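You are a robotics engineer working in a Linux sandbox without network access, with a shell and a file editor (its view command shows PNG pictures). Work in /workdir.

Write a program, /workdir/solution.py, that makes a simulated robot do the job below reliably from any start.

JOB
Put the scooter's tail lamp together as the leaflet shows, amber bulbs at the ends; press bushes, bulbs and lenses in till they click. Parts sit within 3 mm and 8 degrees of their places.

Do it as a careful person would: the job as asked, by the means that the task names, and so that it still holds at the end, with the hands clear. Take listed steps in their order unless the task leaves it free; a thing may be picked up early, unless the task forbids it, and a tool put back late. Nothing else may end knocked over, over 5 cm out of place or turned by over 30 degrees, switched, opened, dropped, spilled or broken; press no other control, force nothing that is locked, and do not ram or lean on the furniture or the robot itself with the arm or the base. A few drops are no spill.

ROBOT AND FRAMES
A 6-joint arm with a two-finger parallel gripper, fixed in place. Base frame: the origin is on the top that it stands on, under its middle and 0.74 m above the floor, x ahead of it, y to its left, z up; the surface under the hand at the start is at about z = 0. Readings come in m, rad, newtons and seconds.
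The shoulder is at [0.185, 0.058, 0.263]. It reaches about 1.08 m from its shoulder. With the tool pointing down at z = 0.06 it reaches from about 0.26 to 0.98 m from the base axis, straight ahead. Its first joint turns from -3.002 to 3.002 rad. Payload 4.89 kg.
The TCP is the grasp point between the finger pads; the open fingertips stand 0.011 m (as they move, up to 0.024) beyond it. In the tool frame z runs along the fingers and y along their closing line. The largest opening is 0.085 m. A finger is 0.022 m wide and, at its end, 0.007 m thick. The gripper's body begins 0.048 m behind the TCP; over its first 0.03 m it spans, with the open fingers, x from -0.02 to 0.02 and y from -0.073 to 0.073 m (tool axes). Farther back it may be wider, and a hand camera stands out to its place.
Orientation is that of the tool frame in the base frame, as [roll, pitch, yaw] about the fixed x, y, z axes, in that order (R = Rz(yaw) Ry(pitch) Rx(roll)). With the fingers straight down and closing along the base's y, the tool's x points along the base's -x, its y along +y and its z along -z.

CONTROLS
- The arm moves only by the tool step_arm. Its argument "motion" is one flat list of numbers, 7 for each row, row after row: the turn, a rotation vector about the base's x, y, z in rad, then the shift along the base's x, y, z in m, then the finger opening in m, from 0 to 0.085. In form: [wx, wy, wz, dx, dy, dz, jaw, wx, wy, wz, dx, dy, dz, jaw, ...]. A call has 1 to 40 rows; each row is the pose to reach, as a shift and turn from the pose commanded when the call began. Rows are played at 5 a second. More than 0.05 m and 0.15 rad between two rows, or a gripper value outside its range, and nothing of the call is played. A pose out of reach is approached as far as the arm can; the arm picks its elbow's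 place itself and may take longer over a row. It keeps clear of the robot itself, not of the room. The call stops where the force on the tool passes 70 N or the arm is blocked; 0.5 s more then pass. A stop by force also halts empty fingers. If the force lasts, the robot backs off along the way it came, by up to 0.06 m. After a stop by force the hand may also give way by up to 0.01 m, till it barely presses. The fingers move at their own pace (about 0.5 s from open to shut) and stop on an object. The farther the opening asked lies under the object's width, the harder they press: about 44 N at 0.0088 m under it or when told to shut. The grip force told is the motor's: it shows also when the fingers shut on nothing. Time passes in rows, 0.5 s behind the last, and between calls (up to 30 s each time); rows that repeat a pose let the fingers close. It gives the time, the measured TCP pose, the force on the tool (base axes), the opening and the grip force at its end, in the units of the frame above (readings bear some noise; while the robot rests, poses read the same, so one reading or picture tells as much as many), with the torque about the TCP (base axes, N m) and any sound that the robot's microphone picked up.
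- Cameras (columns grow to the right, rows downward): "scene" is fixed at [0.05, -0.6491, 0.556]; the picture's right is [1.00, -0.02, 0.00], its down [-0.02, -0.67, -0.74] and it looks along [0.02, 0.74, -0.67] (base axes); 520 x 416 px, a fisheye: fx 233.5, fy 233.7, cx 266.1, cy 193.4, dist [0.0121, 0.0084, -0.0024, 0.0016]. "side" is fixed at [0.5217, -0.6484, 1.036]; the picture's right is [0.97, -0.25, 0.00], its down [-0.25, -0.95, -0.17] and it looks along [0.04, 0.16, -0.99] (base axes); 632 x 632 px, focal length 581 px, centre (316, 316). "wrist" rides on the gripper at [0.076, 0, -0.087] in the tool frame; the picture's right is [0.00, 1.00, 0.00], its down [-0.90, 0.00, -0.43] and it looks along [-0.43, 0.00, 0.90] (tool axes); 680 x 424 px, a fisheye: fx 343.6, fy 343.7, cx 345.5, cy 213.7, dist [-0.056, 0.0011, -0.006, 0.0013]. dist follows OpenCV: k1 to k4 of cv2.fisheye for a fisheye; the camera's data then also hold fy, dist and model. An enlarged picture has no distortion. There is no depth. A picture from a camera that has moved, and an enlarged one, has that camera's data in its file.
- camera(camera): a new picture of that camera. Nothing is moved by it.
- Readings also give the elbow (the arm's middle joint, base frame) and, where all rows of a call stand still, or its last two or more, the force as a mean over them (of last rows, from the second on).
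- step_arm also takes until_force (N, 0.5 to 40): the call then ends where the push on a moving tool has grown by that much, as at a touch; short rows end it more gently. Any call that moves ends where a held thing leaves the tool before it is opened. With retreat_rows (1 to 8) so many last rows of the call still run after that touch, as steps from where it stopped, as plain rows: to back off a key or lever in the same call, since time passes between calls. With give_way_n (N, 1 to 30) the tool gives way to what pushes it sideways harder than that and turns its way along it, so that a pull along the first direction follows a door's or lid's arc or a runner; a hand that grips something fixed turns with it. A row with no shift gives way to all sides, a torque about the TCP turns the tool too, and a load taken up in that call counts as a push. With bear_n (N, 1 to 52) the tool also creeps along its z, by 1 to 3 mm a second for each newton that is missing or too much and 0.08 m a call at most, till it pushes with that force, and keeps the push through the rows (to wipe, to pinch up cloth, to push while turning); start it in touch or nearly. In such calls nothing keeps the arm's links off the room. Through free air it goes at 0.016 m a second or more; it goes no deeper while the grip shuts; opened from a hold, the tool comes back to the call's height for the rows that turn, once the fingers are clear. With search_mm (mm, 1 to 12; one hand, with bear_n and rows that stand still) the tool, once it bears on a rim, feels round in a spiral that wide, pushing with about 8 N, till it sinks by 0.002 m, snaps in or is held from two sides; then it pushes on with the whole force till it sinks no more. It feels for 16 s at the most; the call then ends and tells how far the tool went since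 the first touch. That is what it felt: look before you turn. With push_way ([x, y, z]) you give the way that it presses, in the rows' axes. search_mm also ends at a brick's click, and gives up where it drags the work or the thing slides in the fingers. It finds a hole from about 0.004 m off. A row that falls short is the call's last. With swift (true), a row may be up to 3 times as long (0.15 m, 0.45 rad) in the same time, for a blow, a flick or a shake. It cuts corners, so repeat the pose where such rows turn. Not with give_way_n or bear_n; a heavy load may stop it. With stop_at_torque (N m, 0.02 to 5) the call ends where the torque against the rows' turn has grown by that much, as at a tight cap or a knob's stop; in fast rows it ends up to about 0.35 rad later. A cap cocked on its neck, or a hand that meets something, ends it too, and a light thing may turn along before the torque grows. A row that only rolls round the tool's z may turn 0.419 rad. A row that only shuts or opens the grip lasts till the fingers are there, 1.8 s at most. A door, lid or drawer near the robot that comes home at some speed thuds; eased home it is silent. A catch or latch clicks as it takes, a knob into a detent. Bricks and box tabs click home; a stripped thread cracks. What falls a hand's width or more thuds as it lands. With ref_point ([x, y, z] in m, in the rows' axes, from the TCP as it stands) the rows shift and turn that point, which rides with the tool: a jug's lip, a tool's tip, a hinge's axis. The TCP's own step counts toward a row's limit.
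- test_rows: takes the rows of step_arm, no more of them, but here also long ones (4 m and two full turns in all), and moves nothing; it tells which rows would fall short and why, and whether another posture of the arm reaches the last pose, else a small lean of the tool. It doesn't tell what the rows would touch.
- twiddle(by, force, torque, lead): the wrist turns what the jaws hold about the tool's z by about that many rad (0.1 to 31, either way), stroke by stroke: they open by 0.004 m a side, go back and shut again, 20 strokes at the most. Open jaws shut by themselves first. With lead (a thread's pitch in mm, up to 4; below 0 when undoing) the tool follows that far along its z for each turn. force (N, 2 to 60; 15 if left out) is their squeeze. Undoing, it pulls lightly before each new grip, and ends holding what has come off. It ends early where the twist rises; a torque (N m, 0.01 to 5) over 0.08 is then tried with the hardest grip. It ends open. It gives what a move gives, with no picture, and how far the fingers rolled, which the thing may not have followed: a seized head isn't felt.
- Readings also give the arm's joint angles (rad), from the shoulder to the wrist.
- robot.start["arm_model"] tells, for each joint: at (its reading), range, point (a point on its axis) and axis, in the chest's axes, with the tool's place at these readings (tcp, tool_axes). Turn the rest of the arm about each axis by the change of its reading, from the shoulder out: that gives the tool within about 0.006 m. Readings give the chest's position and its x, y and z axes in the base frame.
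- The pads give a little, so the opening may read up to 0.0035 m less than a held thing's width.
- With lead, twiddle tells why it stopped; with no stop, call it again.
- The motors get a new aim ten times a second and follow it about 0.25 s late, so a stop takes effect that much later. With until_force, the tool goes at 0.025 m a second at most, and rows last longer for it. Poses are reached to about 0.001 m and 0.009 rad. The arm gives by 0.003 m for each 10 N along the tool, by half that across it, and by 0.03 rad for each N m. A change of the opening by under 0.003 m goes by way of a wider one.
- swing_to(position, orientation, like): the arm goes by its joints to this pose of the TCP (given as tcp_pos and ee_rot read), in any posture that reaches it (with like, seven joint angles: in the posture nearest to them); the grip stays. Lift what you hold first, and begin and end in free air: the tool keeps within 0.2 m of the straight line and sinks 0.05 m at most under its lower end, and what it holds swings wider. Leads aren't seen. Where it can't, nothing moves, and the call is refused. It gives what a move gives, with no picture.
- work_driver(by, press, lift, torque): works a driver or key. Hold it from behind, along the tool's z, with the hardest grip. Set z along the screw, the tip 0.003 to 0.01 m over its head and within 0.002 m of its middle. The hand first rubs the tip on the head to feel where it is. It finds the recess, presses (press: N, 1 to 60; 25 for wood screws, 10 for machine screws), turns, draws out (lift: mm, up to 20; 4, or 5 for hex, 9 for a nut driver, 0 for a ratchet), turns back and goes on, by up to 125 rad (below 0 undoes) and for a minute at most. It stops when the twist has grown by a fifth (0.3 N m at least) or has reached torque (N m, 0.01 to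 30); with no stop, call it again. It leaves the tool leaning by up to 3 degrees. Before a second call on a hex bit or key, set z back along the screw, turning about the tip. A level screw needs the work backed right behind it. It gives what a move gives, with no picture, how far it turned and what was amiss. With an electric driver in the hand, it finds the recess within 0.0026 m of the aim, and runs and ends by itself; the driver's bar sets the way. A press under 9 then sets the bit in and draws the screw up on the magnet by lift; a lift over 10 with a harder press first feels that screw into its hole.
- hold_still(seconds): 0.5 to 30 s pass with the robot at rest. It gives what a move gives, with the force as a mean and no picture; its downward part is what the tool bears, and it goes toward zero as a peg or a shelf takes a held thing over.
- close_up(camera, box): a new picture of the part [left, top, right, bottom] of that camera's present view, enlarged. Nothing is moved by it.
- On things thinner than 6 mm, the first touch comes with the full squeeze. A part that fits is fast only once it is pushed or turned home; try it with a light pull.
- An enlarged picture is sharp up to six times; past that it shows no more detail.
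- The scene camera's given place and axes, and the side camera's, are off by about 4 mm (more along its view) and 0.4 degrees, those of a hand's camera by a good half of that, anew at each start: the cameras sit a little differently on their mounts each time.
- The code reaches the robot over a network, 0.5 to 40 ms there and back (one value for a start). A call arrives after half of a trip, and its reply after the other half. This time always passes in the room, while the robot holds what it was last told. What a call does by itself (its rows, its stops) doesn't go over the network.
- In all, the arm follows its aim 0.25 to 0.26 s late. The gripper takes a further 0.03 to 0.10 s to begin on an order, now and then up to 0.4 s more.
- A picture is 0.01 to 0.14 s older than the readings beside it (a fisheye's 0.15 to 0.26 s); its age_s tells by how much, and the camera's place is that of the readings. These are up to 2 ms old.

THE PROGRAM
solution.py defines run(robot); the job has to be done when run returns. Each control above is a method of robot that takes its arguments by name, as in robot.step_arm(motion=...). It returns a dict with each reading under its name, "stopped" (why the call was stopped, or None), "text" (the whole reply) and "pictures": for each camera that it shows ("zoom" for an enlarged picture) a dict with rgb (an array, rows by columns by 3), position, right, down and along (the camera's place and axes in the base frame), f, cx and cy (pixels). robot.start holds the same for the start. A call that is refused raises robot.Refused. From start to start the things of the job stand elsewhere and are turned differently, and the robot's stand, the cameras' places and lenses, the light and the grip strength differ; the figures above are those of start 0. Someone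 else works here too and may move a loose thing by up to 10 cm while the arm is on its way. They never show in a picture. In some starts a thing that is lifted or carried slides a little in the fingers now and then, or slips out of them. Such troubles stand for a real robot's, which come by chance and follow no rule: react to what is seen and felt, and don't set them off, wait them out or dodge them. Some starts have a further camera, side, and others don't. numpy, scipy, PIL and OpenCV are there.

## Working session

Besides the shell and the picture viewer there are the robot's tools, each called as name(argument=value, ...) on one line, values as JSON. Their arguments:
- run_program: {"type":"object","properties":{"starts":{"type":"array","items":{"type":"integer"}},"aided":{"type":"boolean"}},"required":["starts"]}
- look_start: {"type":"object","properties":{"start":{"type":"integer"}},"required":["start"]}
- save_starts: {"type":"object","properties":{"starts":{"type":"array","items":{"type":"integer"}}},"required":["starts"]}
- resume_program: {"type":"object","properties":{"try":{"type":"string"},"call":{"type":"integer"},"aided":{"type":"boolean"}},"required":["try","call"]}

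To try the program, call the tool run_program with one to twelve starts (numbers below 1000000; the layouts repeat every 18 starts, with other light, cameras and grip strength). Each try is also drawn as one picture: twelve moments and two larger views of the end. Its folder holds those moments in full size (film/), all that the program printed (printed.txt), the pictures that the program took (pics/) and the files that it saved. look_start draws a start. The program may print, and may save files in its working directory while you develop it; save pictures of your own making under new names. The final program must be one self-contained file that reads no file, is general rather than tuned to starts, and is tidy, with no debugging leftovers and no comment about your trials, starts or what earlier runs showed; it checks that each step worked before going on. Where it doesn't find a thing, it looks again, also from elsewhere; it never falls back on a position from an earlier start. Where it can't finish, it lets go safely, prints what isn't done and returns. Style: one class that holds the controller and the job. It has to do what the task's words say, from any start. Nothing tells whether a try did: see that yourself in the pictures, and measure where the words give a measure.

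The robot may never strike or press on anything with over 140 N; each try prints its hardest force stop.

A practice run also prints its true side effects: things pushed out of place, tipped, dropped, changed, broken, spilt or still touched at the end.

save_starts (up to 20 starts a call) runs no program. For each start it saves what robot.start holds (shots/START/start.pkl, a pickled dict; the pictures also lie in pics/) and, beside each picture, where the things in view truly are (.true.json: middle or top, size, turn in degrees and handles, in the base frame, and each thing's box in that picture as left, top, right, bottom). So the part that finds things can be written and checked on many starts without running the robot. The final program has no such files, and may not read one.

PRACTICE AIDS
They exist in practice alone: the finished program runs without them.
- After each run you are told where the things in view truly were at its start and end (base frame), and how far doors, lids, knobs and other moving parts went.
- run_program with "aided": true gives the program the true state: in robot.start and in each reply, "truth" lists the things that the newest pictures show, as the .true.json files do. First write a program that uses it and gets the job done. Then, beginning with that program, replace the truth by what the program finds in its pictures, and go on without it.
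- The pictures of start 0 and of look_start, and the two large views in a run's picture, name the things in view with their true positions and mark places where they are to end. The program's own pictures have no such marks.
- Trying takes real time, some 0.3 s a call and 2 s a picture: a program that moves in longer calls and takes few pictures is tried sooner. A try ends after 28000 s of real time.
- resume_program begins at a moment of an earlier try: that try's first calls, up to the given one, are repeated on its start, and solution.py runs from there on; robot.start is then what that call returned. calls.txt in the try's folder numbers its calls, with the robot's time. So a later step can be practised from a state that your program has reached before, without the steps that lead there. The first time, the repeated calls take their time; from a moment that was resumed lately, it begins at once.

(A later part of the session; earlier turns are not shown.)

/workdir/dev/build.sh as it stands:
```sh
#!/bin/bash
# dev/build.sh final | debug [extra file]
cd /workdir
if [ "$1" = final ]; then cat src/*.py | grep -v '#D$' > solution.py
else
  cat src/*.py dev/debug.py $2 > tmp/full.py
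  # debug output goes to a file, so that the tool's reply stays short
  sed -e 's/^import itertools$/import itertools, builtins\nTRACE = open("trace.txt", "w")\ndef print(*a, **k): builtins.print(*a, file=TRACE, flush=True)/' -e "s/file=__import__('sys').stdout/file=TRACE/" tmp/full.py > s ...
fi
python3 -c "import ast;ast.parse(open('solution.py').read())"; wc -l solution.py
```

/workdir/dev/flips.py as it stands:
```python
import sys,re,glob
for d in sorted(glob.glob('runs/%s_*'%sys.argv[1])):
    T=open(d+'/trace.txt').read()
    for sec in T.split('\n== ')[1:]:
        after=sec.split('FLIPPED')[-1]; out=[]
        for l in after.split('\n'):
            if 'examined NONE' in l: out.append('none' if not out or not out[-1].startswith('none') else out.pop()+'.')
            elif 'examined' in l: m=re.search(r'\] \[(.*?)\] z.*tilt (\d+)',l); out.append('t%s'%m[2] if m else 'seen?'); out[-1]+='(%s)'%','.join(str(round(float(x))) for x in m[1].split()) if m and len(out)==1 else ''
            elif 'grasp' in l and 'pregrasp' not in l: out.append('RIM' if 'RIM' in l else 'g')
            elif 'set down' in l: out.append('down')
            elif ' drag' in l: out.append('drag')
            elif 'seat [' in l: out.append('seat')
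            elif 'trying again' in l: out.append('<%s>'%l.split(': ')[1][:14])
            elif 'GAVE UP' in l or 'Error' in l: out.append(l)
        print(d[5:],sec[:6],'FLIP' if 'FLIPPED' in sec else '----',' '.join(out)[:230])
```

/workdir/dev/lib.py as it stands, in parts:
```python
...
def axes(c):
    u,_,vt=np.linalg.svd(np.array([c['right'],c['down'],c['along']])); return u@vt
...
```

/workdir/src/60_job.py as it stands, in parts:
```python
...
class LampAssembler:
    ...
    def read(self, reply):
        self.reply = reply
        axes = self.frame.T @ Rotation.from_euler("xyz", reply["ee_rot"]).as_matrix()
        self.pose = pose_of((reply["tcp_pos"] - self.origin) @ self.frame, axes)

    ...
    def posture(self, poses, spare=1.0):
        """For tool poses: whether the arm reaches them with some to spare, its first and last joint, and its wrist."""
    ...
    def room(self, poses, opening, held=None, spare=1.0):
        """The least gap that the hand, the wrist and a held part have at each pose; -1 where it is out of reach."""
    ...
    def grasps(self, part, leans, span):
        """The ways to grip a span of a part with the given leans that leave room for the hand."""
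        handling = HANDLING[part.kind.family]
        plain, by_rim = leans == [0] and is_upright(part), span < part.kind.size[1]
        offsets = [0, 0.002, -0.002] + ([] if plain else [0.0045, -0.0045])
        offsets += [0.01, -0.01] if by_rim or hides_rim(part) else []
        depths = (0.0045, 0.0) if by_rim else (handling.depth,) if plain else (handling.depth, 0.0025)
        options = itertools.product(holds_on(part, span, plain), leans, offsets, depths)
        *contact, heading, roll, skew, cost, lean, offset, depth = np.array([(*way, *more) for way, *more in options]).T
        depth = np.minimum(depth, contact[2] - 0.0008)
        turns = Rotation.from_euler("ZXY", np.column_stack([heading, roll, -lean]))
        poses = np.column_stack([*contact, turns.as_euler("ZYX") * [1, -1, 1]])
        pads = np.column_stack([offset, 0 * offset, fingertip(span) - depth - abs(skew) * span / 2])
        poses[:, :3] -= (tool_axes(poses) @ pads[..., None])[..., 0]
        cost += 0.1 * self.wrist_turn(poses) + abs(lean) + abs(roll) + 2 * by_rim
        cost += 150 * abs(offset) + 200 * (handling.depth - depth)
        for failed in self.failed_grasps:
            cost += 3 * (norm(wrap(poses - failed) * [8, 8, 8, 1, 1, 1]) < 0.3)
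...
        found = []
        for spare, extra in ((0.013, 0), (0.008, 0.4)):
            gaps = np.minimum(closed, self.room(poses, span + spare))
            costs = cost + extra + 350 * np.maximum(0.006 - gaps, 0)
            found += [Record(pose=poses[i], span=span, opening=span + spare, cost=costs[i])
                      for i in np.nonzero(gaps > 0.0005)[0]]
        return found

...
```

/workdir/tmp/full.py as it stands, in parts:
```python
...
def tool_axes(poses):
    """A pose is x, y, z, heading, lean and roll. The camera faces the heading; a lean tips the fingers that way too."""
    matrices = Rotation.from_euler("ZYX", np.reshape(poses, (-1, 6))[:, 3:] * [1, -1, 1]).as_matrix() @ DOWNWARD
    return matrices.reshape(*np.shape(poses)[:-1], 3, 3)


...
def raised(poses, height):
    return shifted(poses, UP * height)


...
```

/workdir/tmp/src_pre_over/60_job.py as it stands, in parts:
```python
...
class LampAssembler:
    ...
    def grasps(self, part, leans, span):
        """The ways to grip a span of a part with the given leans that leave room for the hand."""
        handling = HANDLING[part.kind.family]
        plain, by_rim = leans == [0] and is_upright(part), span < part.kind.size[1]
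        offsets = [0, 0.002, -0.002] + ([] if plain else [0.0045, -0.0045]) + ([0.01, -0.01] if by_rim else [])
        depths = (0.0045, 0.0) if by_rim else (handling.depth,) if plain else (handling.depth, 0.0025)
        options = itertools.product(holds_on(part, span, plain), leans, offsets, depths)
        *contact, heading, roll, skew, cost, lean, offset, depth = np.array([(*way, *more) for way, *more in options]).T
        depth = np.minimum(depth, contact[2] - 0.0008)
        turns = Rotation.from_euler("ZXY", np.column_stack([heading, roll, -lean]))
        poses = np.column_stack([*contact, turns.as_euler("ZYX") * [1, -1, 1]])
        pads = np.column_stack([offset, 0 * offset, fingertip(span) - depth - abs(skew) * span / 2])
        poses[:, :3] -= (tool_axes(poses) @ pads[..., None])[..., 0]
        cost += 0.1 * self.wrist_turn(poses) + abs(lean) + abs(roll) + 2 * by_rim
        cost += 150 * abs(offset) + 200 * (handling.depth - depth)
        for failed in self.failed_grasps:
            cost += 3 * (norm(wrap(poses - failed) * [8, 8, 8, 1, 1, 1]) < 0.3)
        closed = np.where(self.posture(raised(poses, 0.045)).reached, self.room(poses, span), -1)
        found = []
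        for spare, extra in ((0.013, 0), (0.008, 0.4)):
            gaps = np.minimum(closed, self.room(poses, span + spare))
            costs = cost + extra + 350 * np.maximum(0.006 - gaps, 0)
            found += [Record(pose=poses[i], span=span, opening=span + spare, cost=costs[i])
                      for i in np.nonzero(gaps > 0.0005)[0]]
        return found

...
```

run_program(starts=[6,7,8,9,10,11], aided=true)

```text
start 6: the program ran to its end; ended at 531 s after 451 calls; force stops 0; side effects: none; picture: runs/049_start6/film.png
truly, at the start (base frame, m): square reflector middle [0.421, -0.477, 0.012], turned -53.0 degrees; square grey seal middle [0.5, -0.066, 0.011], turned -35.0 degrees; long reflector middle [0.407, -0.216, 0.012], turned -150.0 degrees; long grey seal middle [0.67, -0.206, 0.011], turned -45.0 degrees; square reflector middle [0.37, -0.388, 0.012], turned -137.0 degrees; square grey seal middle [0.56, -0.146, 0.011], turned -48.0 degrees; amber lens middle [0.776, -0.47, 0.014], turned -171.0 degrees; amber flasher bulb middle [0.458, -0.435, 0.017], turned -141.0 degrees; red lens middle [0.607, -0.623, 0.014], turned -138.0 degrees; clear stop bulb middle [0.558, -0.489, 0.017], turned -112.0 degrees; clear stop bulb middle [0.497, -0.197, 0.017], turned -59.0 degrees; amber lens middle [0.894, -0.485, 0.014], turned 63.0 degrees; amber flasher bulb middle [0.518, -0.47, 0.017], turned -26.0 degrees; blue mounting bush middle [0.59, -0.523, 0.009], turned 115.0 degrees; blue mounting bush middle [0.733, -0.289, 0.009], turned 113.0 degrees
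truly, at the end (base frame, m): square reflector middle [0.671, -0.391, 0.032], turned 136.0 degrees; square grey seal middle [0.5, -0.066, 0.011], turned -35.0 degrees; long reflector middle [0.614, -0.334, 0.032], turned 135.0 degrees; long grey seal middle [0.675, -0.206, 0.01], turned -47.0 degrees; square reflector middle [0.557, -0.276, 0.032], turned 45.0 degrees; square grey seal middle [0.557, -0.145, 0.011], turned -47.0 degrees; amber lens middle [0.776, -0.47, 0.014], turned -171.0 degrees; amber flasher bulb middle [0.458, -0.435, 0.017], turned -141.0 degrees; red lens middle [0.607, -0.623, 0.014], turned -138.0 degrees; clear stop bulb middle [0.558, -0.489, 0.017], turned -112.0 degrees; clear stop bulb middle [0.458, -0.196, 0.007], turned -136.0 degrees; amber lens middle [0.895, -0.485, 0.014], turned 63.0 degrees; amber flasher bulb middle [0.518, -0.47, 0.017], turned -26.0 degrees; blue mounting bush middle [0.59, -0.523, 0.009], turned 115.0 degrees; blue mounting bush middle [0.733, -0.289, 0.009], turned 113.0 degrees; bulb holder block middle [0.543, -0.404, 0.009], turned -45.0 degrees

start 7: the program ran to its end; ended at 671 s after 498 calls; force stops 0; side effects: none; picture: runs/049_start7/film.png
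truly, at the start (base frame, m): square reflector middle [0.39, 0.032, 0.012], turned -97.0 degrees; square grey seal middle [0.366, 0.338, 0.011], turned -25.0 degrees; long reflector middle [0.374, 0.21, 0.012], turned 129.0 degrees; long grey seal middle [0.582, 0.367, 0.011], turned -3.0 degrees; square reflector middle [0.551, 0.061, 0.012], turned -102.0 degrees; square grey seal middle [0.481, 0.373, 0.011], turned 4.0 degrees; amber lens middle [0.691, 0.045, 0.014], turned 52.0 degrees; amber flasher bulb middle [0.484, 0.132, 0.017], turned -73.0 degrees; red lens middle [0.869, 0.167, 0.014], turned 64.0 degrees; clear stop bulb middle [0.695, 0.148, 0.023], turned 0.0 degrees; clear stop bulb middle [0.498, -0.009, 0.017], turned 117.0 degrees; amber lens middle [0.82, 0.291, 0.014], turned -164.0 degrees; amber flasher bulb middle [0.643, 0.19, 0.017], turned -150.0 degrees; blue mounting bush middle [0.791, 0.225, 0.009], turned 180.0 degrees; blue mounting bush middle [0.938, 0.418, 0.009], turned 102.0 degrees; seal rest middle [0.366, 0.338, 0.005], turned -25.0 degrees
truly, at the end (base frame, m): square reflector middle [0.539, 0.248, 0.032], turned -90.0 degrees; square grey seal middle [0.366, 0.338, 0.011], turned -25.0 degrees; long reflector middle [0.62, 0.248, 0.032], turned -180.0 degrees; long grey seal middle [0.582, 0.367, 0.011], turned -3.0 degrees; square reflector middle [0.701, 0.248, 0.032], turned -1.0 degrees; square grey seal middle [0.481, 0.373, 0.011], turned 4.0 degrees; amber lens middle [0.691, 0.045, 0.014], turned 52.0 degrees; amber flasher bulb middle [0.413, 0.086, 0.008], turned 102.0 degrees; red lens middle [0.869, 0.167, 0.014], turned 64.0 degrees; clear stop bulb middle [0.695, 0.148, 0.023], turned 0.0 degrees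; clear stop bulb middle [0.498, -0.009, 0.017], turned 117.0 degrees; amber lens middle [0.822, 0.292, 0.014], turned -165.0 degrees; amber flasher bulb middle [0.643, 0.19, 0.017], turned -150.0 degrees; blue mounting bush middle [0.791, 0.225, 0.009], turned 180.0 degrees; blue mounting bush middle [0.938, 0.418, 0.009], turned 102.0 degrees; bulb holder block middle [0.62, 0.148, 0.009], turned 0.0 degrees

start 8: the program ran to its end; ended at 491 s after 407 calls; force stops 0; side effects: none; picture: runs/049_start8/film.png
truly, at the start (base frame, m): square reflector middle [0.514, -0.154, 0.012], turned 26.0 degrees; square grey seal middle [0.562, 0.015, 0.011], turned -63.0 degrees; long reflector middle [0.42, -0.334, 0.012], turned -14.0 degrees; long grey seal middle [0.76, -0.159, 0.011], turned -48.0 degrees; square reflector middle [0.437, -0.085, 0.012], turned 149.0 degrees; square grey seal middle [0.636, -0.055, 0.011], turned -59.0 degrees; amber lens middle [0.615, -0.495, 0.014], turned -13.0 degrees; amber flasher bulb middle [0.494, -0.371, 0.017], turned -52.0 degrees; red lens middle [0.854, -0.402, 0.014], turned -141.0 degrees; clear stop bulb middle [0.767, -0.433, 0.017], turned -102.0 degrees; clear stop bulb middle [0.588, -0.279, 0.023], turned -48.0 degrees; amber lens middle [0.774, -0.561, 0.014], turned -32.0 degrees; amber flasher bulb middle [0.537, -0.388, 0.017], turned -179.0 degrees; blue mounting bush middle [0.962, -0.365, 0.009], turned -21.0 degrees; blue mounting bush middle [0.812, -0.223, 0.009], turned -12.0 degrees; red pole washer middle [0.355, -0.039, 0.019], turned -45.0 degrees
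truly, at the end (base frame, m): square reflector middle [0.742, -0.32, 0.032], turned -45.0 degrees; square grey seal middle [0.562, 0.015, 0.011], turned -63.0 degrees; long reflector middle [0.684, -0.263, 0.032], turned -45.0 degrees; long grey seal middle [0.76, -0.159, 0.011], turned -48.0 degrees; square reflector middle [0.627, -0.206, 0.032], turned -135.0 degrees; square grey seal middle [0.636, -0.055, 0.011], turned -59.0 degrees; amber lens middle [0.615, -0.495, 0.014], turned -13.0 degrees; amber flasher bulb middle [0.494, -0.371, 0.017], turned -52.0 degrees; red lens middle [0.854, -0.403, 0.014], turned -140.0 degrees; clear stop bulb middle [0.767, -0.433, 0.017], turned -102.0 degrees; clear stop bulb middle [0.588, -0.279, 0.023], turned -48.0 degrees; amber lens middle [0.774, -0.561, 0.014], turned -32.0 degrees; amber flasher bulb middle [0.537, -0.388, 0.017], turned -179.0 degrees; blue mounting bush middle [0.962, -0.365, 0.009], turned -21.0 degrees; blue mounting bush middle [0.812, -0.223, 0.009], turned -12.0 degrees; bulb holder block middle [0.638, -0.335, 0.009], turned -48.0 degrees

start 9: the program ran to its end; ended at 407 s after 315 calls; force stops 0; side effects: none; picture: runs/049_start9/film.png
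truly, at the start (base frame, m): square reflector middle [0.511, 0.08, 0.012], turned 42.0 degrees; square grey seal middle [0.57, 0.35, 0.011], turned -23.0 degrees; long reflector middle [0.616, 0.13, 0.012], turned -168.0 degrees; long grey seal middle [0.804, 0.361, 0.011], turned 0.0 degrees; square reflector middle [0.588, 0.25, 0.012], turned 102.0 degrees; square grey seal middle [0.705, 0.376, 0.011], turned -8.0 degrees; amber lens middle [0.942, 0.061, 0.014], turned 17.0 degrees; amber flasher bulb middle [0.769, 0.058, 0.017], turned -22.0 degrees; red lens middle [1.065, 0.248, 0.014], turned 163.0 degrees; clear stop bulb middle [0.949, 0.146, 0.017], turned 65.0 degrees; clear stop bulb middle [0.727, 0.035, 0.017], turned 46.0 degrees; amber lens middle [1.07, 0.132, 0.014], turned 87.0 degrees; amber flasher bulb middle [0.816, 0.06, 0.017], turned 99.0 degrees; blue mounting bush middle [1.002, 0.161, 0.009], turned -160.0 degrees; blue mounting bush middle [1.058, 0.028, 0.009], turned -175.0 degrees; red pole washer middle [0.429, 0.173, 0.019], turned 0.0 degrees
truly, at the end (base frame, m): square reflector middle [0.901, 0.248, 0.032], turned 90.0 degrees; square grey seal middle [0.57, 0.35, 0.011], turned -23.0 degrees; long reflector middle [0.82, 0.248, 0.032], turned 180.0 degrees; long grey seal middle [0.804, 0.361, 0.011], turned 0.0 degrees; square reflector middle [0.739, 0.248, 0.032], turned -90.0 degrees; square grey seal middle [0.705, 0.376, 0.011], turned -8.0 degrees; amber lens middle [0.942, 0.061, 0.014], turned 17.0 degrees; amber flasher bulb middle [0.769, 0.058, 0.017], turned -22.0 degrees; red lens middle [1.065, 0.248, 0.014], turned 163.0 degrees; clear stop bulb middle [0.949, 0.146, 0.017], turned 65.0 degrees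; clear stop bulb middle [0.727, 0.035, 0.017], turned 46.0 degrees; amber lens middle [1.07, 0.132, 0.014], turned 87.0 degrees; amber flasher bulb middle [0.816, 0.06, 0.017], turned 99.0 degrees; blue mounting bush middle [1.002, 0.161, 0.009], turned -160.0 degrees; blue mounting bush middle [1.058, 0.028, 0.009], turned -175.0 degrees; bulb holder block middle [0.82, 0.148, 0.009], turned 0.0 degrees

start 10: the program ran to its end; ended at 664 s after 478 calls; force stops 0; side effects: none; picture: runs/049_start10/film.png
truly, at the start (base frame, m): square reflector middle [0.495, -0.263, 0.012], turned -64.0 degrees; square grey seal middle [0.491, -0.073, 0.011], turned -46.0 degrees; long reflector middle [0.554, -0.172, 0.012], turned 4.0 degrees; long grey seal middle [0.74, -0.206, 0.011], turned -42.0 degrees; square reflector middle [0.564, 0.034, 0.012], turned 13.0 degrees; square grey seal middle [0.662, -0.141, 0.011], turned -51.0 degrees; amber lens middle [0.836, -0.323, 0.014], turned -56.0 degrees; amber flasher bulb middle [0.471, -0.354, 0.017], turned -170.0 degrees; red lens middle [0.842, -0.514, 0.014], turned -8.0 degrees; clear stop bulb middle [0.596, -0.537, 0.017], turned -45.0 degrees; clear stop bulb middle [0.473, -0.472, 0.017], turned -156.0 degrees; amber lens middle [0.75, -0.645, 0.014], turned 120.0 degrees; amber flasher bulb middle [0.55, -0.405, 0.017], turned 157.0 degrees; blue mounting bush middle [0.874, -0.608, 0.009], turned -136.0 degrees; blue mounting bush middle [0.594, -0.476, 0.009], turned -117.0 degrees; red pole washer middle [0.355, -0.11, 0.019], turned -45.0 degrees
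truly, at the end (base frame, m): square reflector middle [0.628, -0.276, 0.032], turned 135.0 degrees; square grey seal middle [0.491, -0.073, 0.011], turned -46.0 degrees; long reflector middle [0.685, -0.333, 0.032], turned -45.0 degrees; long grey seal middle [0.74, -0.206, 0.011], turned -42.0 degrees; square reflector middle [0.742, -0.391, 0.032], turned -135.0 degrees; square grey seal middle [0.483, -0.281, 0.001], turned -36.0 degrees; amber lens middle [0.836, -0.323, 0.014], turned -56.0 degrees; amber flasher bulb middle [0.471, -0.354, 0.017], turned -170.0 degrees; red lens middle [0.842, -0.514, 0.014], turned -8.0 degrees; clear stop bulb middle [0.596, -0.537, 0.017], turned -45.0 degrees; clear stop bulb middle [0.473, -0.472, 0.017], turned -156.0 degrees; amber lens middle [0.75, -0.645, 0.014], turned 120.0 degrees; amber flasher bulb middle [0.55, -0.405, 0.017], turned 157.0 degrees; blue mounting bush middle [0.874, -0.608, 0.009], turned -136.0 degrees; blue mounting bush middle [0.594, -0.476, 0.009], turned -117.0 degrees; bulb holder block middle [0.614, -0.404, 0.009], turned -45.0 degrees

start 11: the program ran to its end; ended at 2370 s after 1476 calls; force stops 0; side effects: none; picture: runs/049_start11/film.png
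truly, at the start (base frame, m): square reflector middle [0.479, -0.405, 0.012], turned -169.0 degrees; square grey seal middle [0.569, 0.025, 0.011], turned -26.0 degrees; long reflector middle [0.53, -0.083, 0.012], turned 142.0 degrees; long grey seal middle [0.754, -0.145, 0.011], turned -51.0 degrees; square reflector middle [0.446, -0.197, 0.012], turned 147.0 degrees; square grey seal middle [0.647, -0.048, 0.011], turned -46.0 degrees; amber lens middle [0.744, -0.487, 0.014], turned -163.0 degrees; amber flasher bulb middle [0.594, -0.324, 0.023], turned -44.0 degrees; red lens middle [0.835, -0.416, 0.014], turned -36.0 degrees; clear stop bulb middle [0.553, -0.426, 0.017], turned -31.0 degrees; clear stop bulb middle [0.561, -0.161, 0.017], turned 82.0 degrees; amber lens middle [0.991, -0.318, 0.014], turned -133.0 degrees; amber flasher bulb middle [0.662, -0.323, 0.017], turned 42.0 degrees; blue mounting bush middle [0.874, -0.542, 0.009], turned 175.0 degrees; blue mounting bush middle [0.637, -0.51, 0.009], turned -40.0 degrees; bulb holder block middle [0.612, -0.342, 0.009], turned -44.0 degrees
truly, at the end (base frame, m): square reflector middle [0.627, -0.206, 0.032], turned 135.0 degrees; square grey seal middle [0.569, 0.025, 0.011], turned -26.0 degrees; long reflector middle [0.684, -0.263, 0.032], turned -45.0 degrees; long grey seal middle [0.754, -0.145, 0.011], turned -51.0 degrees; square reflector middle [0.927, -0.341, 0.019], turned 36.0 degrees; square grey seal middle [0.647, -0.048, 0.011], turned -46.0 degrees; amber lens middle [0.744, -0.487, 0.014], turned -163.0 degrees; amber flasher bulb middle [0.594, -0.324, 0.023], turned -44.0 degrees; red lens middle [0.837, -0.419, 0.014], turned -37.0 degrees; clear stop bulb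 middle [0.553, -0.426, 0.017], turned -31.0 degrees; clear stop bulb middle [0.561, -0.161, 0.017], turned 82.0 degrees; amber lens middle [0.992, -0.317, 0.014], turned -135.0 degrees; amber flasher bulb middle [0.662, -0.323, 0.017], turned 42.0 degrees; blue mounting bush middle [0.874, -0.542, 0.009], turned 175.0 degrees; blue mounting bush middle [0.637, -0.51, 0.009], turned -40.0 degrees; bulb holder block middle [0.612, -0.342, 0.009], turned -44.0 degrees
```

```bash
cd /workdir; python3 dev/flips.py 049
```

```text
049_start10 square FLIP t180(158,47,14) g down t0 g seat
049_start10 square FLIP t172(-134,46,18) g <a finger met s> t173 g down t0 g seat
049_start10 long r FLIP none........... t176 g down t0 g seat
049_start11 square FLIP none.. t0 g seat
049_start11 square FLIP none.......... t162 RIM <a finger met s> t162 RIM <a finger met s> t162 RIM <a finger met s> t162 RIM <a finger met s> t162 RIM <a finger met s> t162 RIM <a finger met s> t162 RIM <a finger met s> t162 RIM <a finger met s> t162 RI
049_start11 long r FLIP t67(150,20,24) RIM <it is no longe> none............ t67 RIM <a finger met s> none. t67 RIM <it is no longe> none t67 RIM <a finger met s> none.... t67 RIM <it is no longe> none. t67 RIM <a finger met s> none.... t67 RIM <it is no
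049_start6 square FLIP t29(245,83,19) RIM down t0 g seat
049_start6 square FLIP t0(-160,-17,12) g <a finger met s> t0 g <a finger met s> t0 g <a finger met s> t0 g <a finger met s> t0 g <a finger met s> t0 g <a finger met s> t0 g down t0 g seat
049_start6 long r FLIP t21(-118,89,19) RIM down t0 g seat
049_start7 square FLIP none..... t0 g seat
049_start7 square FLIP none......... t132 g down t0 g seat
049_start7 long r ---- t0(-246,-38,12) g t0 g seat
049_start8 square FLIP t180(-212,-60,14) g <it is no longe> t0 g seat
049_start8 square FLIP t180(157,49,12) RIM <a finger met s> seen? RIM <a finger met s> seen? g down t180 g down t0 g seat
049_start8 long r FLIP t180(-148,-98,13) g down t0 g seat
049_start9 square FLIP t0(3,-62,12) g seat
049_start9 square FLIP t180(-150,-57,14) g down t0 g seat
049_start9 long r FLIP t180(-210,-79,13) g down t0 g seat
```

```bash
cd /workdir; python3 - <<'F'
p='src/60_job.py'; s=open(p).read()
old='''        closed = np.where(self.posture(raised(poses, 0.045)).reached, self.room(poses, span), -1)
'''
new='''        enters = tool_axes(poses)[..., 2] @ part.axes[:, 2] < (-0.6 if by_rim else np.inf)
        closed = np.where(enters & self.posture(raised(poses, 0.045)).reached, self.room(poses, span), -1)
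'''
assert old in s
s=s.replace(old,new)
open(p,'w').write(s)
F
dev/build.sh debug; cp -r src tmp/src_1020; cat dev/tr.sh
```

```text
1805 solution.py
#!/bin/bash
# dev/tr.sh RUN : the notable lines of a run's traces
for d in /workdir/runs/$1_start*; do echo "### ${d##*/}"; grep -E 'FOUND \[\(|again|NONE|drag|pressed|nudged|falls short|CPU|pop|thud|DROPPED|Error|Stopped|File |blocked|force on|search [46]' $d/trace.txt | grep -v 'snap stopped' | cut -c1-${2:-130} | uniq -c | sed 's/^ *1 //' | head -${3:-14}; done
```

run_program(starts=[96,97,98,99,100,101,102,103,104])

```text
start 96: the program ran to its end; ended at 641 s after 569 calls; force stops 0; side effects: none; picture: runs/050_start96/film.png
truly, at the start (base frame, m): square reflector middle [0.421, -0.477, 0.012], turned -53.0 degrees; square grey seal middle [0.5, -0.066, 0.011], turned -35.0 degrees; long reflector middle [0.407, -0.216, 0.012], turned -150.0 degrees; long grey seal middle [0.67, -0.206, 0.011], turned -45.0 degrees; square reflector middle [0.37, -0.388, 0.012], turned -137.0 degrees; square grey seal middle [0.56, -0.147, 0.011], turned -48.0 degrees; amber lens middle [0.776, -0.47, 0.014], turned -171.0 degrees; amber flasher bulb middle [0.458, -0.435, 0.017], turned -141.0 degrees; red lens middle [0.607, -0.624, 0.014], turned -138.0 degrees; clear stop bulb middle [0.558, -0.489, 0.017], turned -112.0 degrees; clear stop bulb middle [0.497, -0.197, 0.017], turned -59.0 degrees; amber lens middle [0.894, -0.486, 0.014], turned 63.0 degrees; amber flasher bulb middle [0.518, -0.47, 0.017], turned -26.0 degrees; blue mounting bush middle [0.589, -0.524, 0.009], turned 115.0 degrees; blue mounting bush middle [0.733, -0.289, 0.009], turned 113.0 degrees; bulb holder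 block middle [0.543, -0.404, 0.009], turned -45.0 degrees
truly, at the end (base frame, m): square reflector middle [0.556, -0.276, 0.032], turned -135.0 degrees; square grey seal middle [0.671, -0.391, 0.036], turned -45.0 degrees; long reflector middle [0.614, -0.334, 0.032], turned 135.0 degrees; long grey seal middle [0.614, -0.333, 0.036], turned -45.0 degrees; square reflector middle [0.671, -0.391, 0.032], turned -135.0 degrees; square grey seal middle [0.557, -0.276, 0.036], turned -45.0 degrees; amber lens middle [0.556, -0.276, 0.051], turned -135.0 degrees; amber flasher bulb middle [0.671, -0.391, 0.04], turned -126.0 degrees; red lens middle [0.614, -0.334, 0.051], turned 135.0 degrees; clear stop bulb middle [0.6, -0.32, 0.04], turned -98.0 degrees; amber lens middle [0.671, -0.391, 0.051], turned 135.0 degrees; amber flasher bulb middle [0.556, -0.276, 0.04], turned -11.0 degrees; blue mounting bush middle [0.603, -0.257, 0.024], turned 71.0 degrees; blue mounting bush middle [0.691, -0.344, 0.024], turned 112.0 degrees; bulb holder block middle [0.543, -0.404, 0.009], turned -45.0 degrees; seal rest middle [0.67, -0.206, 0.005], turned -45.0 degrees

start 97: the program ran to its end; ended at 716 s after 653 calls; force stops 0; side effects: none; picture: runs/050_start97/film.png
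truly, at the start (base frame, m): square reflector middle [0.39, 0.032, 0.012], turned -97.0 degrees; square grey seal middle [0.366, 0.338, 0.011], turned -25.0 degrees; long reflector middle [0.374, 0.21, 0.012], turned 129.0 degrees; long grey seal middle [0.582, 0.367, 0.011], turned -3.0 degrees; square reflector middle [0.551, 0.061, 0.012], turned -102.0 degrees; square grey seal middle [0.481, 0.373, 0.011], turned 4.0 degrees; amber lens middle [0.691, 0.045, 0.014], turned 52.0 degrees; amber flasher bulb middle [0.484, 0.132, 0.017], turned -73.0 degrees; red lens middle [0.869, 0.167, 0.014], turned 64.0 degrees; clear stop bulb middle [0.695, 0.148, 0.023], turned 0.0 degrees; clear stop bulb middle [0.498, -0.009, 0.017], turned 117.0 degrees; amber lens middle [0.82, 0.291, 0.014], turned -164.0 degrees; amber flasher bulb middle [0.643, 0.19, 0.017], turned -150.0 degrees; blue mounting bush middle [0.791, 0.225, 0.009], turned 180.0 degrees; blue mounting bush middle [0.938, 0.418, 0.009], turned 102.0 degrees; bulb holder block middle [0.62, 0.148, 0.009], turned 0.0 degrees
truly, at the end (base frame, m): square reflector middle [0.701, 0.248, 0.032], turned -90.0 degrees; square grey seal middle [0.701, 0.248, 0.036], turned 0.0 degrees; long reflector middle [0.621, 0.248, 0.032], turned 180.0 degrees; long grey seal middle [0.62, 0.248, 0.035], turned 0.0 degrees; square reflector middle [0.539, 0.248, 0.032], turned -180.0 degrees; square grey seal middle [0.539, 0.248, 0.035], turned 0.0 degrees; amber lens middle [0.701, 0.248, 0.051], turned 90.0 degrees; amber flasher bulb middle [0.701, 0.248, 0.04], turned -58.0 degrees; red lens middle [0.62, 0.248, 0.051], turned 0.0 degrees; clear stop bulb middle [0.6, 0.248, 0.04], turned 15.0 degrees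; clear stop bulb middle [0.64, 0.248, 0.04], turned 147.0 degrees; amber lens middle [0.539, 0.248, 0.051], turned -90.0 degrees; amber flasher bulb middle [0.539, 0.248, 0.04], turned -75.0 degrees; blue mounting bush middle [0.682, 0.295, 0.024], turned 174.0 degrees; blue mounting bush middle [0.558, 0.295, 0.024], turned -169.0 degrees; bulb holder block middle [0.62, 0.148, 0.009], turned 0.0 degrees

start 98: the program ran to its end; ended at 691 s after 583 calls; force stops 0; side effects: none; picture: runs/050_start98/film.png
truly, at the start (base frame, m): square reflector middle [0.514, -0.154, 0.012], turned 26.0 degrees; square grey seal middle [0.562, 0.015, 0.011], turned -63.0 degrees; long reflector middle [0.42, -0.334, 0.012], turned -14.0 degrees; long grey seal middle [0.76, -0.159, 0.011], turned -48.0 degrees; square reflector middle [0.437, -0.085, 0.012], turned 149.0 degrees; square grey seal middle [0.636, -0.055, 0.011], turned -59.0 degrees; amber lens middle [0.615, -0.495, 0.014], turned -13.0 degrees; amber flasher bulb middle [0.494, -0.371, 0.017], turned -52.0 degrees; red lens middle [0.854, -0.402, 0.014], turned -141.0 degrees; clear stop bulb middle [0.767, -0.433, 0.017], turned -102.0 degrees; clear stop bulb middle [0.588, -0.279, 0.023], turned -48.0 degrees; amber lens middle [0.774, -0.561, 0.014], turned -32.0 degrees; amber flasher bulb middle [0.537, -0.388, 0.017], turned -179.0 degrees; blue mounting bush middle [0.962, -0.365, 0.009], turned -21.0 degrees; blue mounting bush middle [0.812, -0.223, 0.009], turned -12.0 degrees; yellow locking pin middle [0.396, 0.047, 0.017], turned -45.0 degrees
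truly, at the end (base frame, m): square reflector middle [0.627, -0.205, 0.032], turned 135.0 degrees; square grey seal middle [0.741, -0.32, 0.036], turned -45.0 degrees; long reflector middle [0.685, -0.263, 0.032], turned -45.0 degrees; long grey seal middle [0.685, -0.263, 0.036], turned -45.0 degrees; square reflector middle [0.742, -0.32, 0.032], turned 135.0 degrees; square grey seal middle [0.627, -0.205, 0.036], turned -45.0 degrees; amber lens middle [0.627, -0.206, 0.051], turned 45.0 degrees; amber flasher bulb middle [0.742, -0.32, 0.04], turned -21.0 degrees; red lens middle [0.685, -0.263, 0.051], turned -45.0 degrees; clear stop bulb middle [0.67, -0.249, 0.04], turned -72.0 degrees; clear stop bulb middle [0.699, -0.277, 0.04], turned -33.0 degrees; amber lens middle [0.742, -0.32, 0.051], turned -45.0 degrees; amber flasher bulb middle [0.627, -0.206, 0.04], turned -165.0 degrees; blue mounting bush middle [0.762, -0.273, 0.024], turned -96.0 degrees; blue mounting bush middle [0.674, -0.186, 0.024], turned 77.0 degrees; bulb holder block middle [0.638, -0.335, 0.009], turned -48.0 degrees

start 99: the program ran to its end; ended at 786 s after 682 calls; force stops 0; side effects: none; picture: runs/050_start99/film.png
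truly, at the start (base frame, m): square reflector middle [0.511, 0.08, 0.012], turned 42.0 degrees; square grey seal middle [0.57, 0.35, 0.011], turned -23.0 degrees; long reflector middle [0.616, 0.13, 0.012], turned -168.0 degrees; long grey seal middle [0.804, 0.361, 0.011], turned 0.0 degrees; square reflector middle [0.588, 0.25, 0.012], turned 102.0 degrees; square grey seal middle [0.705, 0.376, 0.011], turned -8.0 degrees; amber lens middle [0.942, 0.061, 0.014], turned 17.0 degrees; amber flasher bulb middle [0.769, 0.058, 0.017], turned -22.0 degrees; red lens middle [1.065, 0.248, 0.014], turned 163.0 degrees; clear stop bulb middle [0.949, 0.146, 0.017], turned 65.0 degrees; clear stop bulb middle [0.727, 0.035, 0.017], turned 46.0 degrees; amber lens middle [1.07, 0.132, 0.014], turned 87.0 degrees; amber flasher bulb middle [0.816, 0.06, 0.017], turned 99.0 degrees; blue mounting bush middle [1.002, 0.161, 0.009], turned -160.0 degrees; blue mounting bush middle [1.058, 0.028, 0.009], turned -175.0 degrees; stator leaflet middle [0.15, 0.532, 0.133], turned 0.0 degrees
truly, at the end (base frame, m): square reflector middle [0.901, 0.248, 0.032], turned 90.0 degrees; square grey seal middle [0.901, 0.248, 0.036], turned 0.0 degrees; long reflector middle [0.82, 0.248, 0.032], turned -180.0 degrees; long grey seal middle [0.82, 0.248, 0.035], turned 0.0 degrees; square reflector middle [0.739, 0.248, 0.032], turned -180.0 degrees; square grey seal middle [0.739, 0.248, 0.036], turned 0.0 degrees; amber lens middle [0.739, 0.248, 0.051], turned 90.0 degrees; amber flasher bulb middle [0.901, 0.248, 0.04], turned -7.0 degrees; red lens middle [0.82, 0.248, 0.051], turned 0.0 degrees; clear stop bulb middle [0.8, 0.248, 0.04], turned 144.0 degrees; clear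 stop bulb middle [0.84, 0.248, 0.04], turned 60.0 degrees; amber lens middle [0.901, 0.248, 0.051], turned 0.0 degrees; amber flasher bulb middle [0.739, 0.248, 0.04], turned 145.0 degrees; blue mounting bush middle [0.882, 0.295, 0.024], turned 62.0 degrees; blue mounting bush middle [0.758, 0.295, 0.024], turned -148.0 degrees; bulb holder block middle [0.82, 0.148, 0.009], turned 0.0 degrees

start 100: the program ran to its end; ended at 778 s after 691 calls; force stops 0; side effects: none; picture: runs/050_start100/film.png
truly, at the start (base frame, m): square reflector middle [0.495, -0.263, 0.012], turned -64.0 degrees; square grey seal middle [0.491, -0.073, 0.011], turned -46.0 degrees; long reflector middle [0.554, -0.172, 0.012], turned 4.0 degrees; long grey seal middle [0.74, -0.206, 0.011], turned -42.0 degrees; square reflector middle [0.564, 0.034, 0.012], turned 13.0 degrees; square grey seal middle [0.662, -0.141, 0.011], turned -51.0 degrees; amber lens middle [0.836, -0.323, 0.014], turned -56.0 degrees; amber flasher bulb middle [0.471, -0.354, 0.017], turned -170.0 degrees; red lens middle [0.842, -0.514, 0.014], turned -8.0 degrees; clear stop bulb middle [0.596, -0.537, 0.017], turned -45.0 degrees; clear stop bulb middle [0.473, -0.472, 0.017], turned -156.0 degrees; amber lens middle [0.75, -0.645, 0.014], turned 120.0 degrees; amber flasher bulb middle [0.55, -0.405, 0.017], turned 157.0 degrees; blue mounting bush middle [0.874, -0.608, 0.009], turned -136.0 degrees; blue mounting bush middle [0.594, -0.476, 0.009], turned -117.0 degrees; black pickup middle [0.472, 0.02, 0.014], turned -37.0 degrees
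truly, at the end (base frame, m): square reflector middle [0.627, -0.276, 0.032], turned 45.0 degrees; square grey seal middle [0.741, -0.391, 0.036], turned -45.0 degrees; long reflector middle [0.685, -0.334, 0.032], turned -45.0 degrees; long grey seal middle [0.685, -0.334, 0.036], turned -45.0 degrees; square reflector middle [0.742, -0.391, 0.032], turned -45.0 degrees; square grey seal middle [0.628, -0.276, 0.035], turned -45.0 degrees; amber lens middle [0.627, -0.276, 0.051], turned -45.0 degrees; amber flasher bulb middle [0.742, -0.391, 0.04], turned -156.0 degrees; red lens middle [0.685, -0.333, 0.051], turned -45.0 degrees; clear stop bulb middle [0.67, -0.319, 0.04], turned -29.0 degrees; clear stop bulb middle [0.699, -0.348, 0.04], turned -126.0 degrees; amber lens middle [0.742, -0.391, 0.051], turned -135.0 degrees; amber flasher bulb middle [0.627, -0.276, 0.04], turned 172.0 degrees; blue mounting bush middle [0.762, -0.344, 0.024], turned 164.0 degrees; blue mounting bush middle [0.674, -0.256, 0.024], turned -162.0 degrees; bulb holder block middle [0.614, -0.404, 0.009], turned -45.0 degrees

start 101: the program ran to its end; ended at 683 s after 619 calls; force stops 0; side effects: none; picture: runs/050_start101/film.png
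truly, at the start (base frame, m): square reflector middle [0.479, -0.405, 0.012], turned -169.0 degrees; square grey seal middle [0.569, 0.025, 0.011], turned -26.0 degrees; long reflector middle [0.53, -0.083, 0.012], turned 142.0 degrees; long grey seal middle [0.754, -0.145, 0.011], turned -51.0 degrees; square reflector middle [0.446, -0.197, 0.012], turned 147.0 degrees; square grey seal middle [0.647, -0.048, 0.011], turned -46.0 degrees; amber lens middle [0.744, -0.487, 0.014], turned -163.0 degrees; amber flasher bulb middle [0.594, -0.324, 0.023], turned -44.0 degrees; red lens middle [0.835, -0.416, 0.014], turned -36.0 degrees; clear stop bulb middle [0.553, -0.426, 0.017], turned -31.0 degrees; clear stop bulb middle [0.561, -0.161, 0.017], turned 82.0 degrees; amber lens middle [0.991, -0.318, 0.014], turned -133.0 degrees; amber flasher bulb middle [0.662, -0.323, 0.017], turned 42.0 degrees; blue mounting bush middle [0.874, -0.542, 0.009], turned 175.0 degrees; blue mounting bush middle [0.637, -0.51, 0.009], turned -40.0 degrees
truly, at the end (base frame, m): square reflector middle [0.627, -0.206, 0.032], turned 135.0 degrees; square grey seal middle [0.742, -0.32, 0.036], turned -45.0 degrees; long reflector middle [0.684, -0.263, 0.032], turned 135.0 degrees; long grey seal middle [0.685, -0.263, 0.036], turned -46.0 degrees; square reflector middle [0.742, -0.32, 0.032], turned 135.0 degrees; square grey seal middle [0.628, -0.205, 0.036], turned -45.0 degrees; amber lens middle [0.627, -0.206, 0.051], turned -135.0 degrees; amber flasher bulb middle [0.742, -0.32, 0.04], turned -31.0 degrees; red lens middle [0.684, -0.263, 0.051], turned -45.0 degrees; clear stop bulb middle [0.67, -0.249, 0.04], turned -16.0 degrees; clear stop bulb middle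 [0.699, -0.277, 0.04], turned 82.0 degrees; amber lens middle [0.742, -0.32, 0.051], turned -135.0 degrees; amber flasher bulb middle [0.627, -0.206, 0.04], turned 116.0 degrees; blue mounting bush middle [0.674, -0.186, 0.024], turned -109.0 degrees; blue mounting bush middle [0.762, -0.274, 0.024], turned -10.0 degrees; bulb holder block middle [0.612, -0.342, 0.009], turned -44.0 degrees

start 102: the program ran to its end; ended at 794 s after 677 calls; force stops 0; side effects: none; picture: runs/050_start102/film.png
truly, at the start (base frame, m): square reflector middle [0.357, -0.252, 0.012], turned -164.0 degrees; square grey seal middle [0.46, -0.058, 0.011], turned -43.0 degrees; long reflector middle [0.251, -0.217, 0.012], turned 118.0 degrees; long grey seal middle [0.654, -0.189, 0.011], turned -49.0 degrees; square reflector middle [0.424, -0.462, 0.012], turned -179.0 degrees; square grey seal middle [0.542, -0.112, 0.011], turned -68.0 degrees; amber lens middle [0.733, -0.458, 0.014], turned 101.0 degrees; amber flasher bulb middle [0.49, -0.351, 0.023], turned -45.0 degrees; red lens middle [0.889, -0.415, 0.014], turned 33.0 degrees; clear stop bulb middle [0.506, -0.444, 0.017], turned 13.0 degrees; clear stop bulb middle [0.385, -0.349, 0.017], turned 163.0 degrees; amber lens middle [0.649, -0.515, 0.014], turned -84.0 degrees; amber flasher bulb middle [0.526, -0.387, 0.023], turned -45.0 degrees; blue mounting bush middle [0.475, -0.277, 0.009], turned -179.0 degrees; blue mounting bush middle [0.71, -0.294, 0.009], turned -15.0 degrees; black pickup middle [0.366, 0.055, 0.014], turned -37.0 degrees
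truly, at the end (base frame, m): square reflector middle [0.636, -0.355, 0.032], turned -135.0 degrees; square grey seal middle [0.636, -0.355, 0.036], turned -45.0 degrees; long reflector middle [0.578, -0.299, 0.032], turned 135.0 degrees; long grey seal middle [0.579, -0.298, 0.036], turned -45.0 degrees; square reflector middle [0.521, -0.241, 0.032], turned 135.0 degrees; square grey seal middle [0.521, -0.241, 0.036], turned -45.0 degrees; amber lens middle [0.521, -0.241, 0.051], turned -135.0 degrees; amber flasher bulb middle [0.521, -0.241, 0.04], turned -29.0 degrees; red lens middle [0.579, -0.298, 0.051], turned -45.0 degrees; clear stop bulb middle [0.564, -0.284, 0.04], turned 27.0 degrees; clear stop bulb middle [0.593, -0.312, 0.04], turned 178.0 degrees; amber lens middle [0.636, -0.355, 0.051], turned 45.0 degrees; amber flasher bulb middle [0.636, -0.355, 0.04], turned -30.0 degrees; blue mounting bush middle [0.568, -0.221, 0.024], turned -177.0 degrees; blue mounting bush middle [0.656, -0.309, 0.024], turned -15.0 degrees; bulb holder block middle [0.508, -0.369, 0.009], turned -45.0 degrees

start 103: the program ran to its end; ended at 663 s after 599 calls; force stops 0; side effects: none; picture: runs/050_start103/film.png
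truly, at the start (base frame, m): square reflector middle [0.377, -0.076, 0.012], turned -150.0 degrees; square grey seal middle [0.53, 0.002, 0.011], turned -46.0 degrees; long reflector middle [0.427, -0.181, 0.012], turned 8.0 degrees; long grey seal middle [0.681, -0.156, 0.011], turned -43.0 degrees; square reflector middle [0.288, -0.121, 0.012], turned -148.0 degrees; square grey seal middle [0.58, -0.074, 0.011], turned -57.0 degrees; amber lens middle [0.604, -0.49, 0.014], turned 101.0 degrees; amber flasher bulb middle [0.526, -0.316, 0.023], turned -45.0 degrees; red lens middle [0.779, -0.451, 0.014], turned -31.0 degrees; clear stop bulb middle [0.612, -0.331, 0.017], turned -150.0 degrees; clear stop bulb middle [0.434, -0.303, 0.017], turned -99.0 degrees; amber lens middle [0.516, -0.428, 0.014], turned 74.0 degrees; amber flasher bulb middle [0.541, -0.267, 0.017], turned -36.0 degrees; blue mounting bush middle [0.631, -0.641, 0.009], turned -98.0 degrees; blue mounting bush middle [0.717, -0.5, 0.009], turned 26.0 degrees; black pickup middle [0.402, 0.091, 0.014], turned -37.0 degrees
truly, at the end (base frame, m): square reflector middle [0.557, -0.206, 0.032], turned 135.0 degrees; square grey seal middle [0.671, -0.32, 0.036], turned -45.0 degrees; long reflector middle [0.614, -0.263, 0.032], turned -45.0 degrees; long grey seal middle [0.614, -0.263, 0.035], turned -45.0 degrees; square reflector middle [0.671, -0.32, 0.032], turned -135.0 degrees; square grey seal middle [0.557, -0.205, 0.036], turned -45.0 degrees; amber lens middle [0.671, -0.32, 0.051], turned 135.0 degrees; amber flasher bulb middle [0.671, -0.32, 0.04], turned -30.0 degrees; red lens middle [0.614, -0.263, 0.051], turned -45.0 degrees; clear stop bulb middle [0.6, -0.249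, 0.04], turned 120.0 degrees; clear stop bulb middle [0.628, -0.277, 0.04], turned -82.0 degrees; amber lens middle [0.557, -0.206, 0.051], turned 45.0 degrees; amber flasher bulb middle [0.557, -0.206, 0.04], turned 54.0 degrees; blue mounting bush middle [0.691, -0.273, 0.024], turned -69.0 degrees; blue mounting bush middle [0.603, -0.186, 0.024], turned 42.0 degrees; bulb holder block middle [0.543, -0.334, 0.009], turned -45.0 degrees

start 104: the program ran to its end; ended at 628 s after 570 calls; force stops 0; side effects: none; picture: runs/050_start104/film.png
truly, at the start (base frame, m): square reflector middle [0.468, -0.417, 0.012], turned -35.0 degrees; square grey seal middle [0.477, -0.1, 0.011], turned -51.0 degrees; long reflector middle [0.414, -0.271, 0.012], turned 58.0 degrees; long grey seal middle [0.687, -0.222, 0.011], turned -45.0 degrees; square reflector middle [0.382, -0.169, 0.012], turned -147.0 degrees; square grey seal middle [0.558, -0.149, 0.011], turned -53.0 degrees; amber lens middle [0.746, -0.566, 0.014], turned -73.0 degrees; amber flasher bulb middle [0.545, -0.489, 0.017], turned -99.0 degrees; red lens middle [0.835, -0.504, 0.014], turned 174.0 degrees; clear stop bulb middle [0.686, -0.604, 0.017], turned -71.0 degrees; clear stop bulb middle [0.49, -0.351, 0.023], turned -45.0 degrees; amber lens middle [0.623, -0.656, 0.014], turned -45.0 degrees; amber flasher bulb middle [0.635, -0.428, 0.017], turned 125.0 degrees; blue mounting bush middle [0.561, -0.358, 0.009], turned 174.0 degrees; blue mounting bush middle [0.74, -0.302, 0.009], turned 84.0 degrees; bulb holder block middle [0.543, -0.404, 0.009], turned -45.0 degrees
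truly, at the end (base frame, m): square reflector middle [0.557, -0.276, 0.032], turned -135.0 degrees; square grey seal middle [0.671, -0.391, 0.036], turned -45.0 degrees; long reflector middle [0.614, -0.333, 0.032], turned 135.0 degrees; long grey seal middle [0.613, -0.334, 0.036], turned 135.0 degrees; square reflector middle [0.671, -0.391, 0.032], turned -135.0 degrees; square grey seal middle [0.557, -0.276, 0.035], turned -45.0 degrees; amber lens middle [0.557, -0.276, 0.051], turned 45.0 degrees; amber flasher bulb middle [0.671, -0.391, 0.04], turned -83.0 degrees; red lens middle [0.614, -0.334, 0.051], turned 135.0 degrees; clear stop bulb middle [0.628, -0.348, 0.04], turned 4.0 degrees; clear stop bulb middle [0.6, -0.319, 0.04], turned -30.0 degrees; amber lens middle [0.671, -0.391, 0.051], turned -135.0 degrees; amber flasher bulb middle [0.557, -0.276, 0.04], turned 35.0 degrees; blue mounting bush middle [0.603, -0.256, 0.024], turned -6.0 degrees; blue mounting bush middle [0.691, -0.344, 0.024], turned 85.0 degrees; bulb holder block middle [0.543, -0.404, 0.009], turned -45.0 degrees
```

```bash
cd /workdir; dev/tr.sh 050 120 10; for d in runs/050_*; do echo -n "${d##*/}: downs $(grep -c 'set down' $d/trace.txt) $(grep -c 'put together' $d/trace.txt); "; done
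```

```text
### 050_start100
FOUND [('clear bulb', np.float64(0.53))] 16
square seal: it slipped out of the fingers; trying again
  nudged [-1.3 -0.3 -0. ] [ -0.5  -0.5 -18.2] [0.6, 0.3, 3.6]
  nudged [-2.3 -0.1 -0. ] [ -2.5  -1.5 -22.8] [-1.1, 0.1, 2.4]
CPU 67 s, 440 moves, 123 pictures ['350340', '270352']
### 050_start101
FOUND [('amber lens', np.float64(0.65)), ('clear bulb', np.float64(0.53))] 16
blue bush: it slipped out of the fingers; trying again
square seal: it slipped out of the fingers; trying again
CPU 60 s, 375 moves, 118 pictures ['344072', '263172']
### 050_start102
FOUND [('amber bulb', np.float64(0.71)), ('clear bulb', np.float64(0.58)), ('clear bulb', np.float64(0.55)), ('red lens'
  nudged [ 0.2  2.5 -0. ] [ -0.9   3.  -22.1] [-0.3, -0.9, 1.3]
  nudged [ 0.7  3.  -0. ] [  1.6   4.  -21.8] [-2.5, -2.9, 2.0]
  nudged [ 1.3  3.1 -0. ] [  1.5   1.9 -17.5] [-1.0, 0.1, 3.0]
  nudged [ 0.2  4.  -0. ] [ -0.1   3.3 -22.8] [-0.4, 0.4, 2.4]
  drag [0.304 0.134 0.067 0.524 0.4   0.   ] [-0.016 -0.058  0.   ]
  drag [0.298 0.094 0.068 0.524 0.25  0.   ] [-0.03  -0.052  0.   ]
  drag [0.275 0.054 0.065 0.785 0.    0.   ] [-0.028 -0.028  0.   ]
CPU 67 s, 427 moves, 121 pictures ['350580', '271756']
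### 050_start103
square seal: it slipped out of the fingers; trying again
long seal: it slipped out of the fingers; trying again
CPU 59 s, 373 moves, 111 pictures ['347352', '270500']
### 050_start104
long seal: it slipped out of the fingers; trying again
CPU 58 s, 348 moves, 106 pictures ['336516', '258212']
### 050_start96
FOUND [('clear bulb', np.float64(0.55))] 16
CPU 54 s, 356 moves, 102 pictures ['336776', '258068']
### 050_start97
  nudged [-2.7 -0.7 -0. ] [ -1.8  -0.6 -23.4] [-0.4, 0.0, 2.9]
long seal: it slipped out of the fingers; trying again
  nudged [-4.1 -1.3 -0. ] [ -3.2  -0.8 -19.9] [1.9, 0.7, 2.8]
red lens: it is no longer where it was; trying again
   examined NONE [109, 110] []
   examined NONE [109, 111] []
   examined NONE [109, 112] []
CPU 70 s, 407 moves, 118 pictures ['340184', '260208']
### 050_start98
FOUND [('clear bulb', np.float64(0.51)), ('red lens', np.float64(0.57))] 16
CPU 60 s, 362 moves, 109 pictures ['347320', '268280']
### 050_start99
  drag [ 0.24  -0.     0.066  0.     0.6    0.   ] [-0.052 -0.03   0.   ]
CPU 64 s, 434 moves, 118 pictures ['340800', '260336']
050_start100: downs 3 1; 050_start101: downs 2 1; 050_start102: downs 0 1; 050_start103: downs 2 1; 050_start104: downs 1 1; 050_start96: downs 1 1; 050_start97: downs 1 1; 050_start98: downs 1 1; 050_start99: downs 4 1; 
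```

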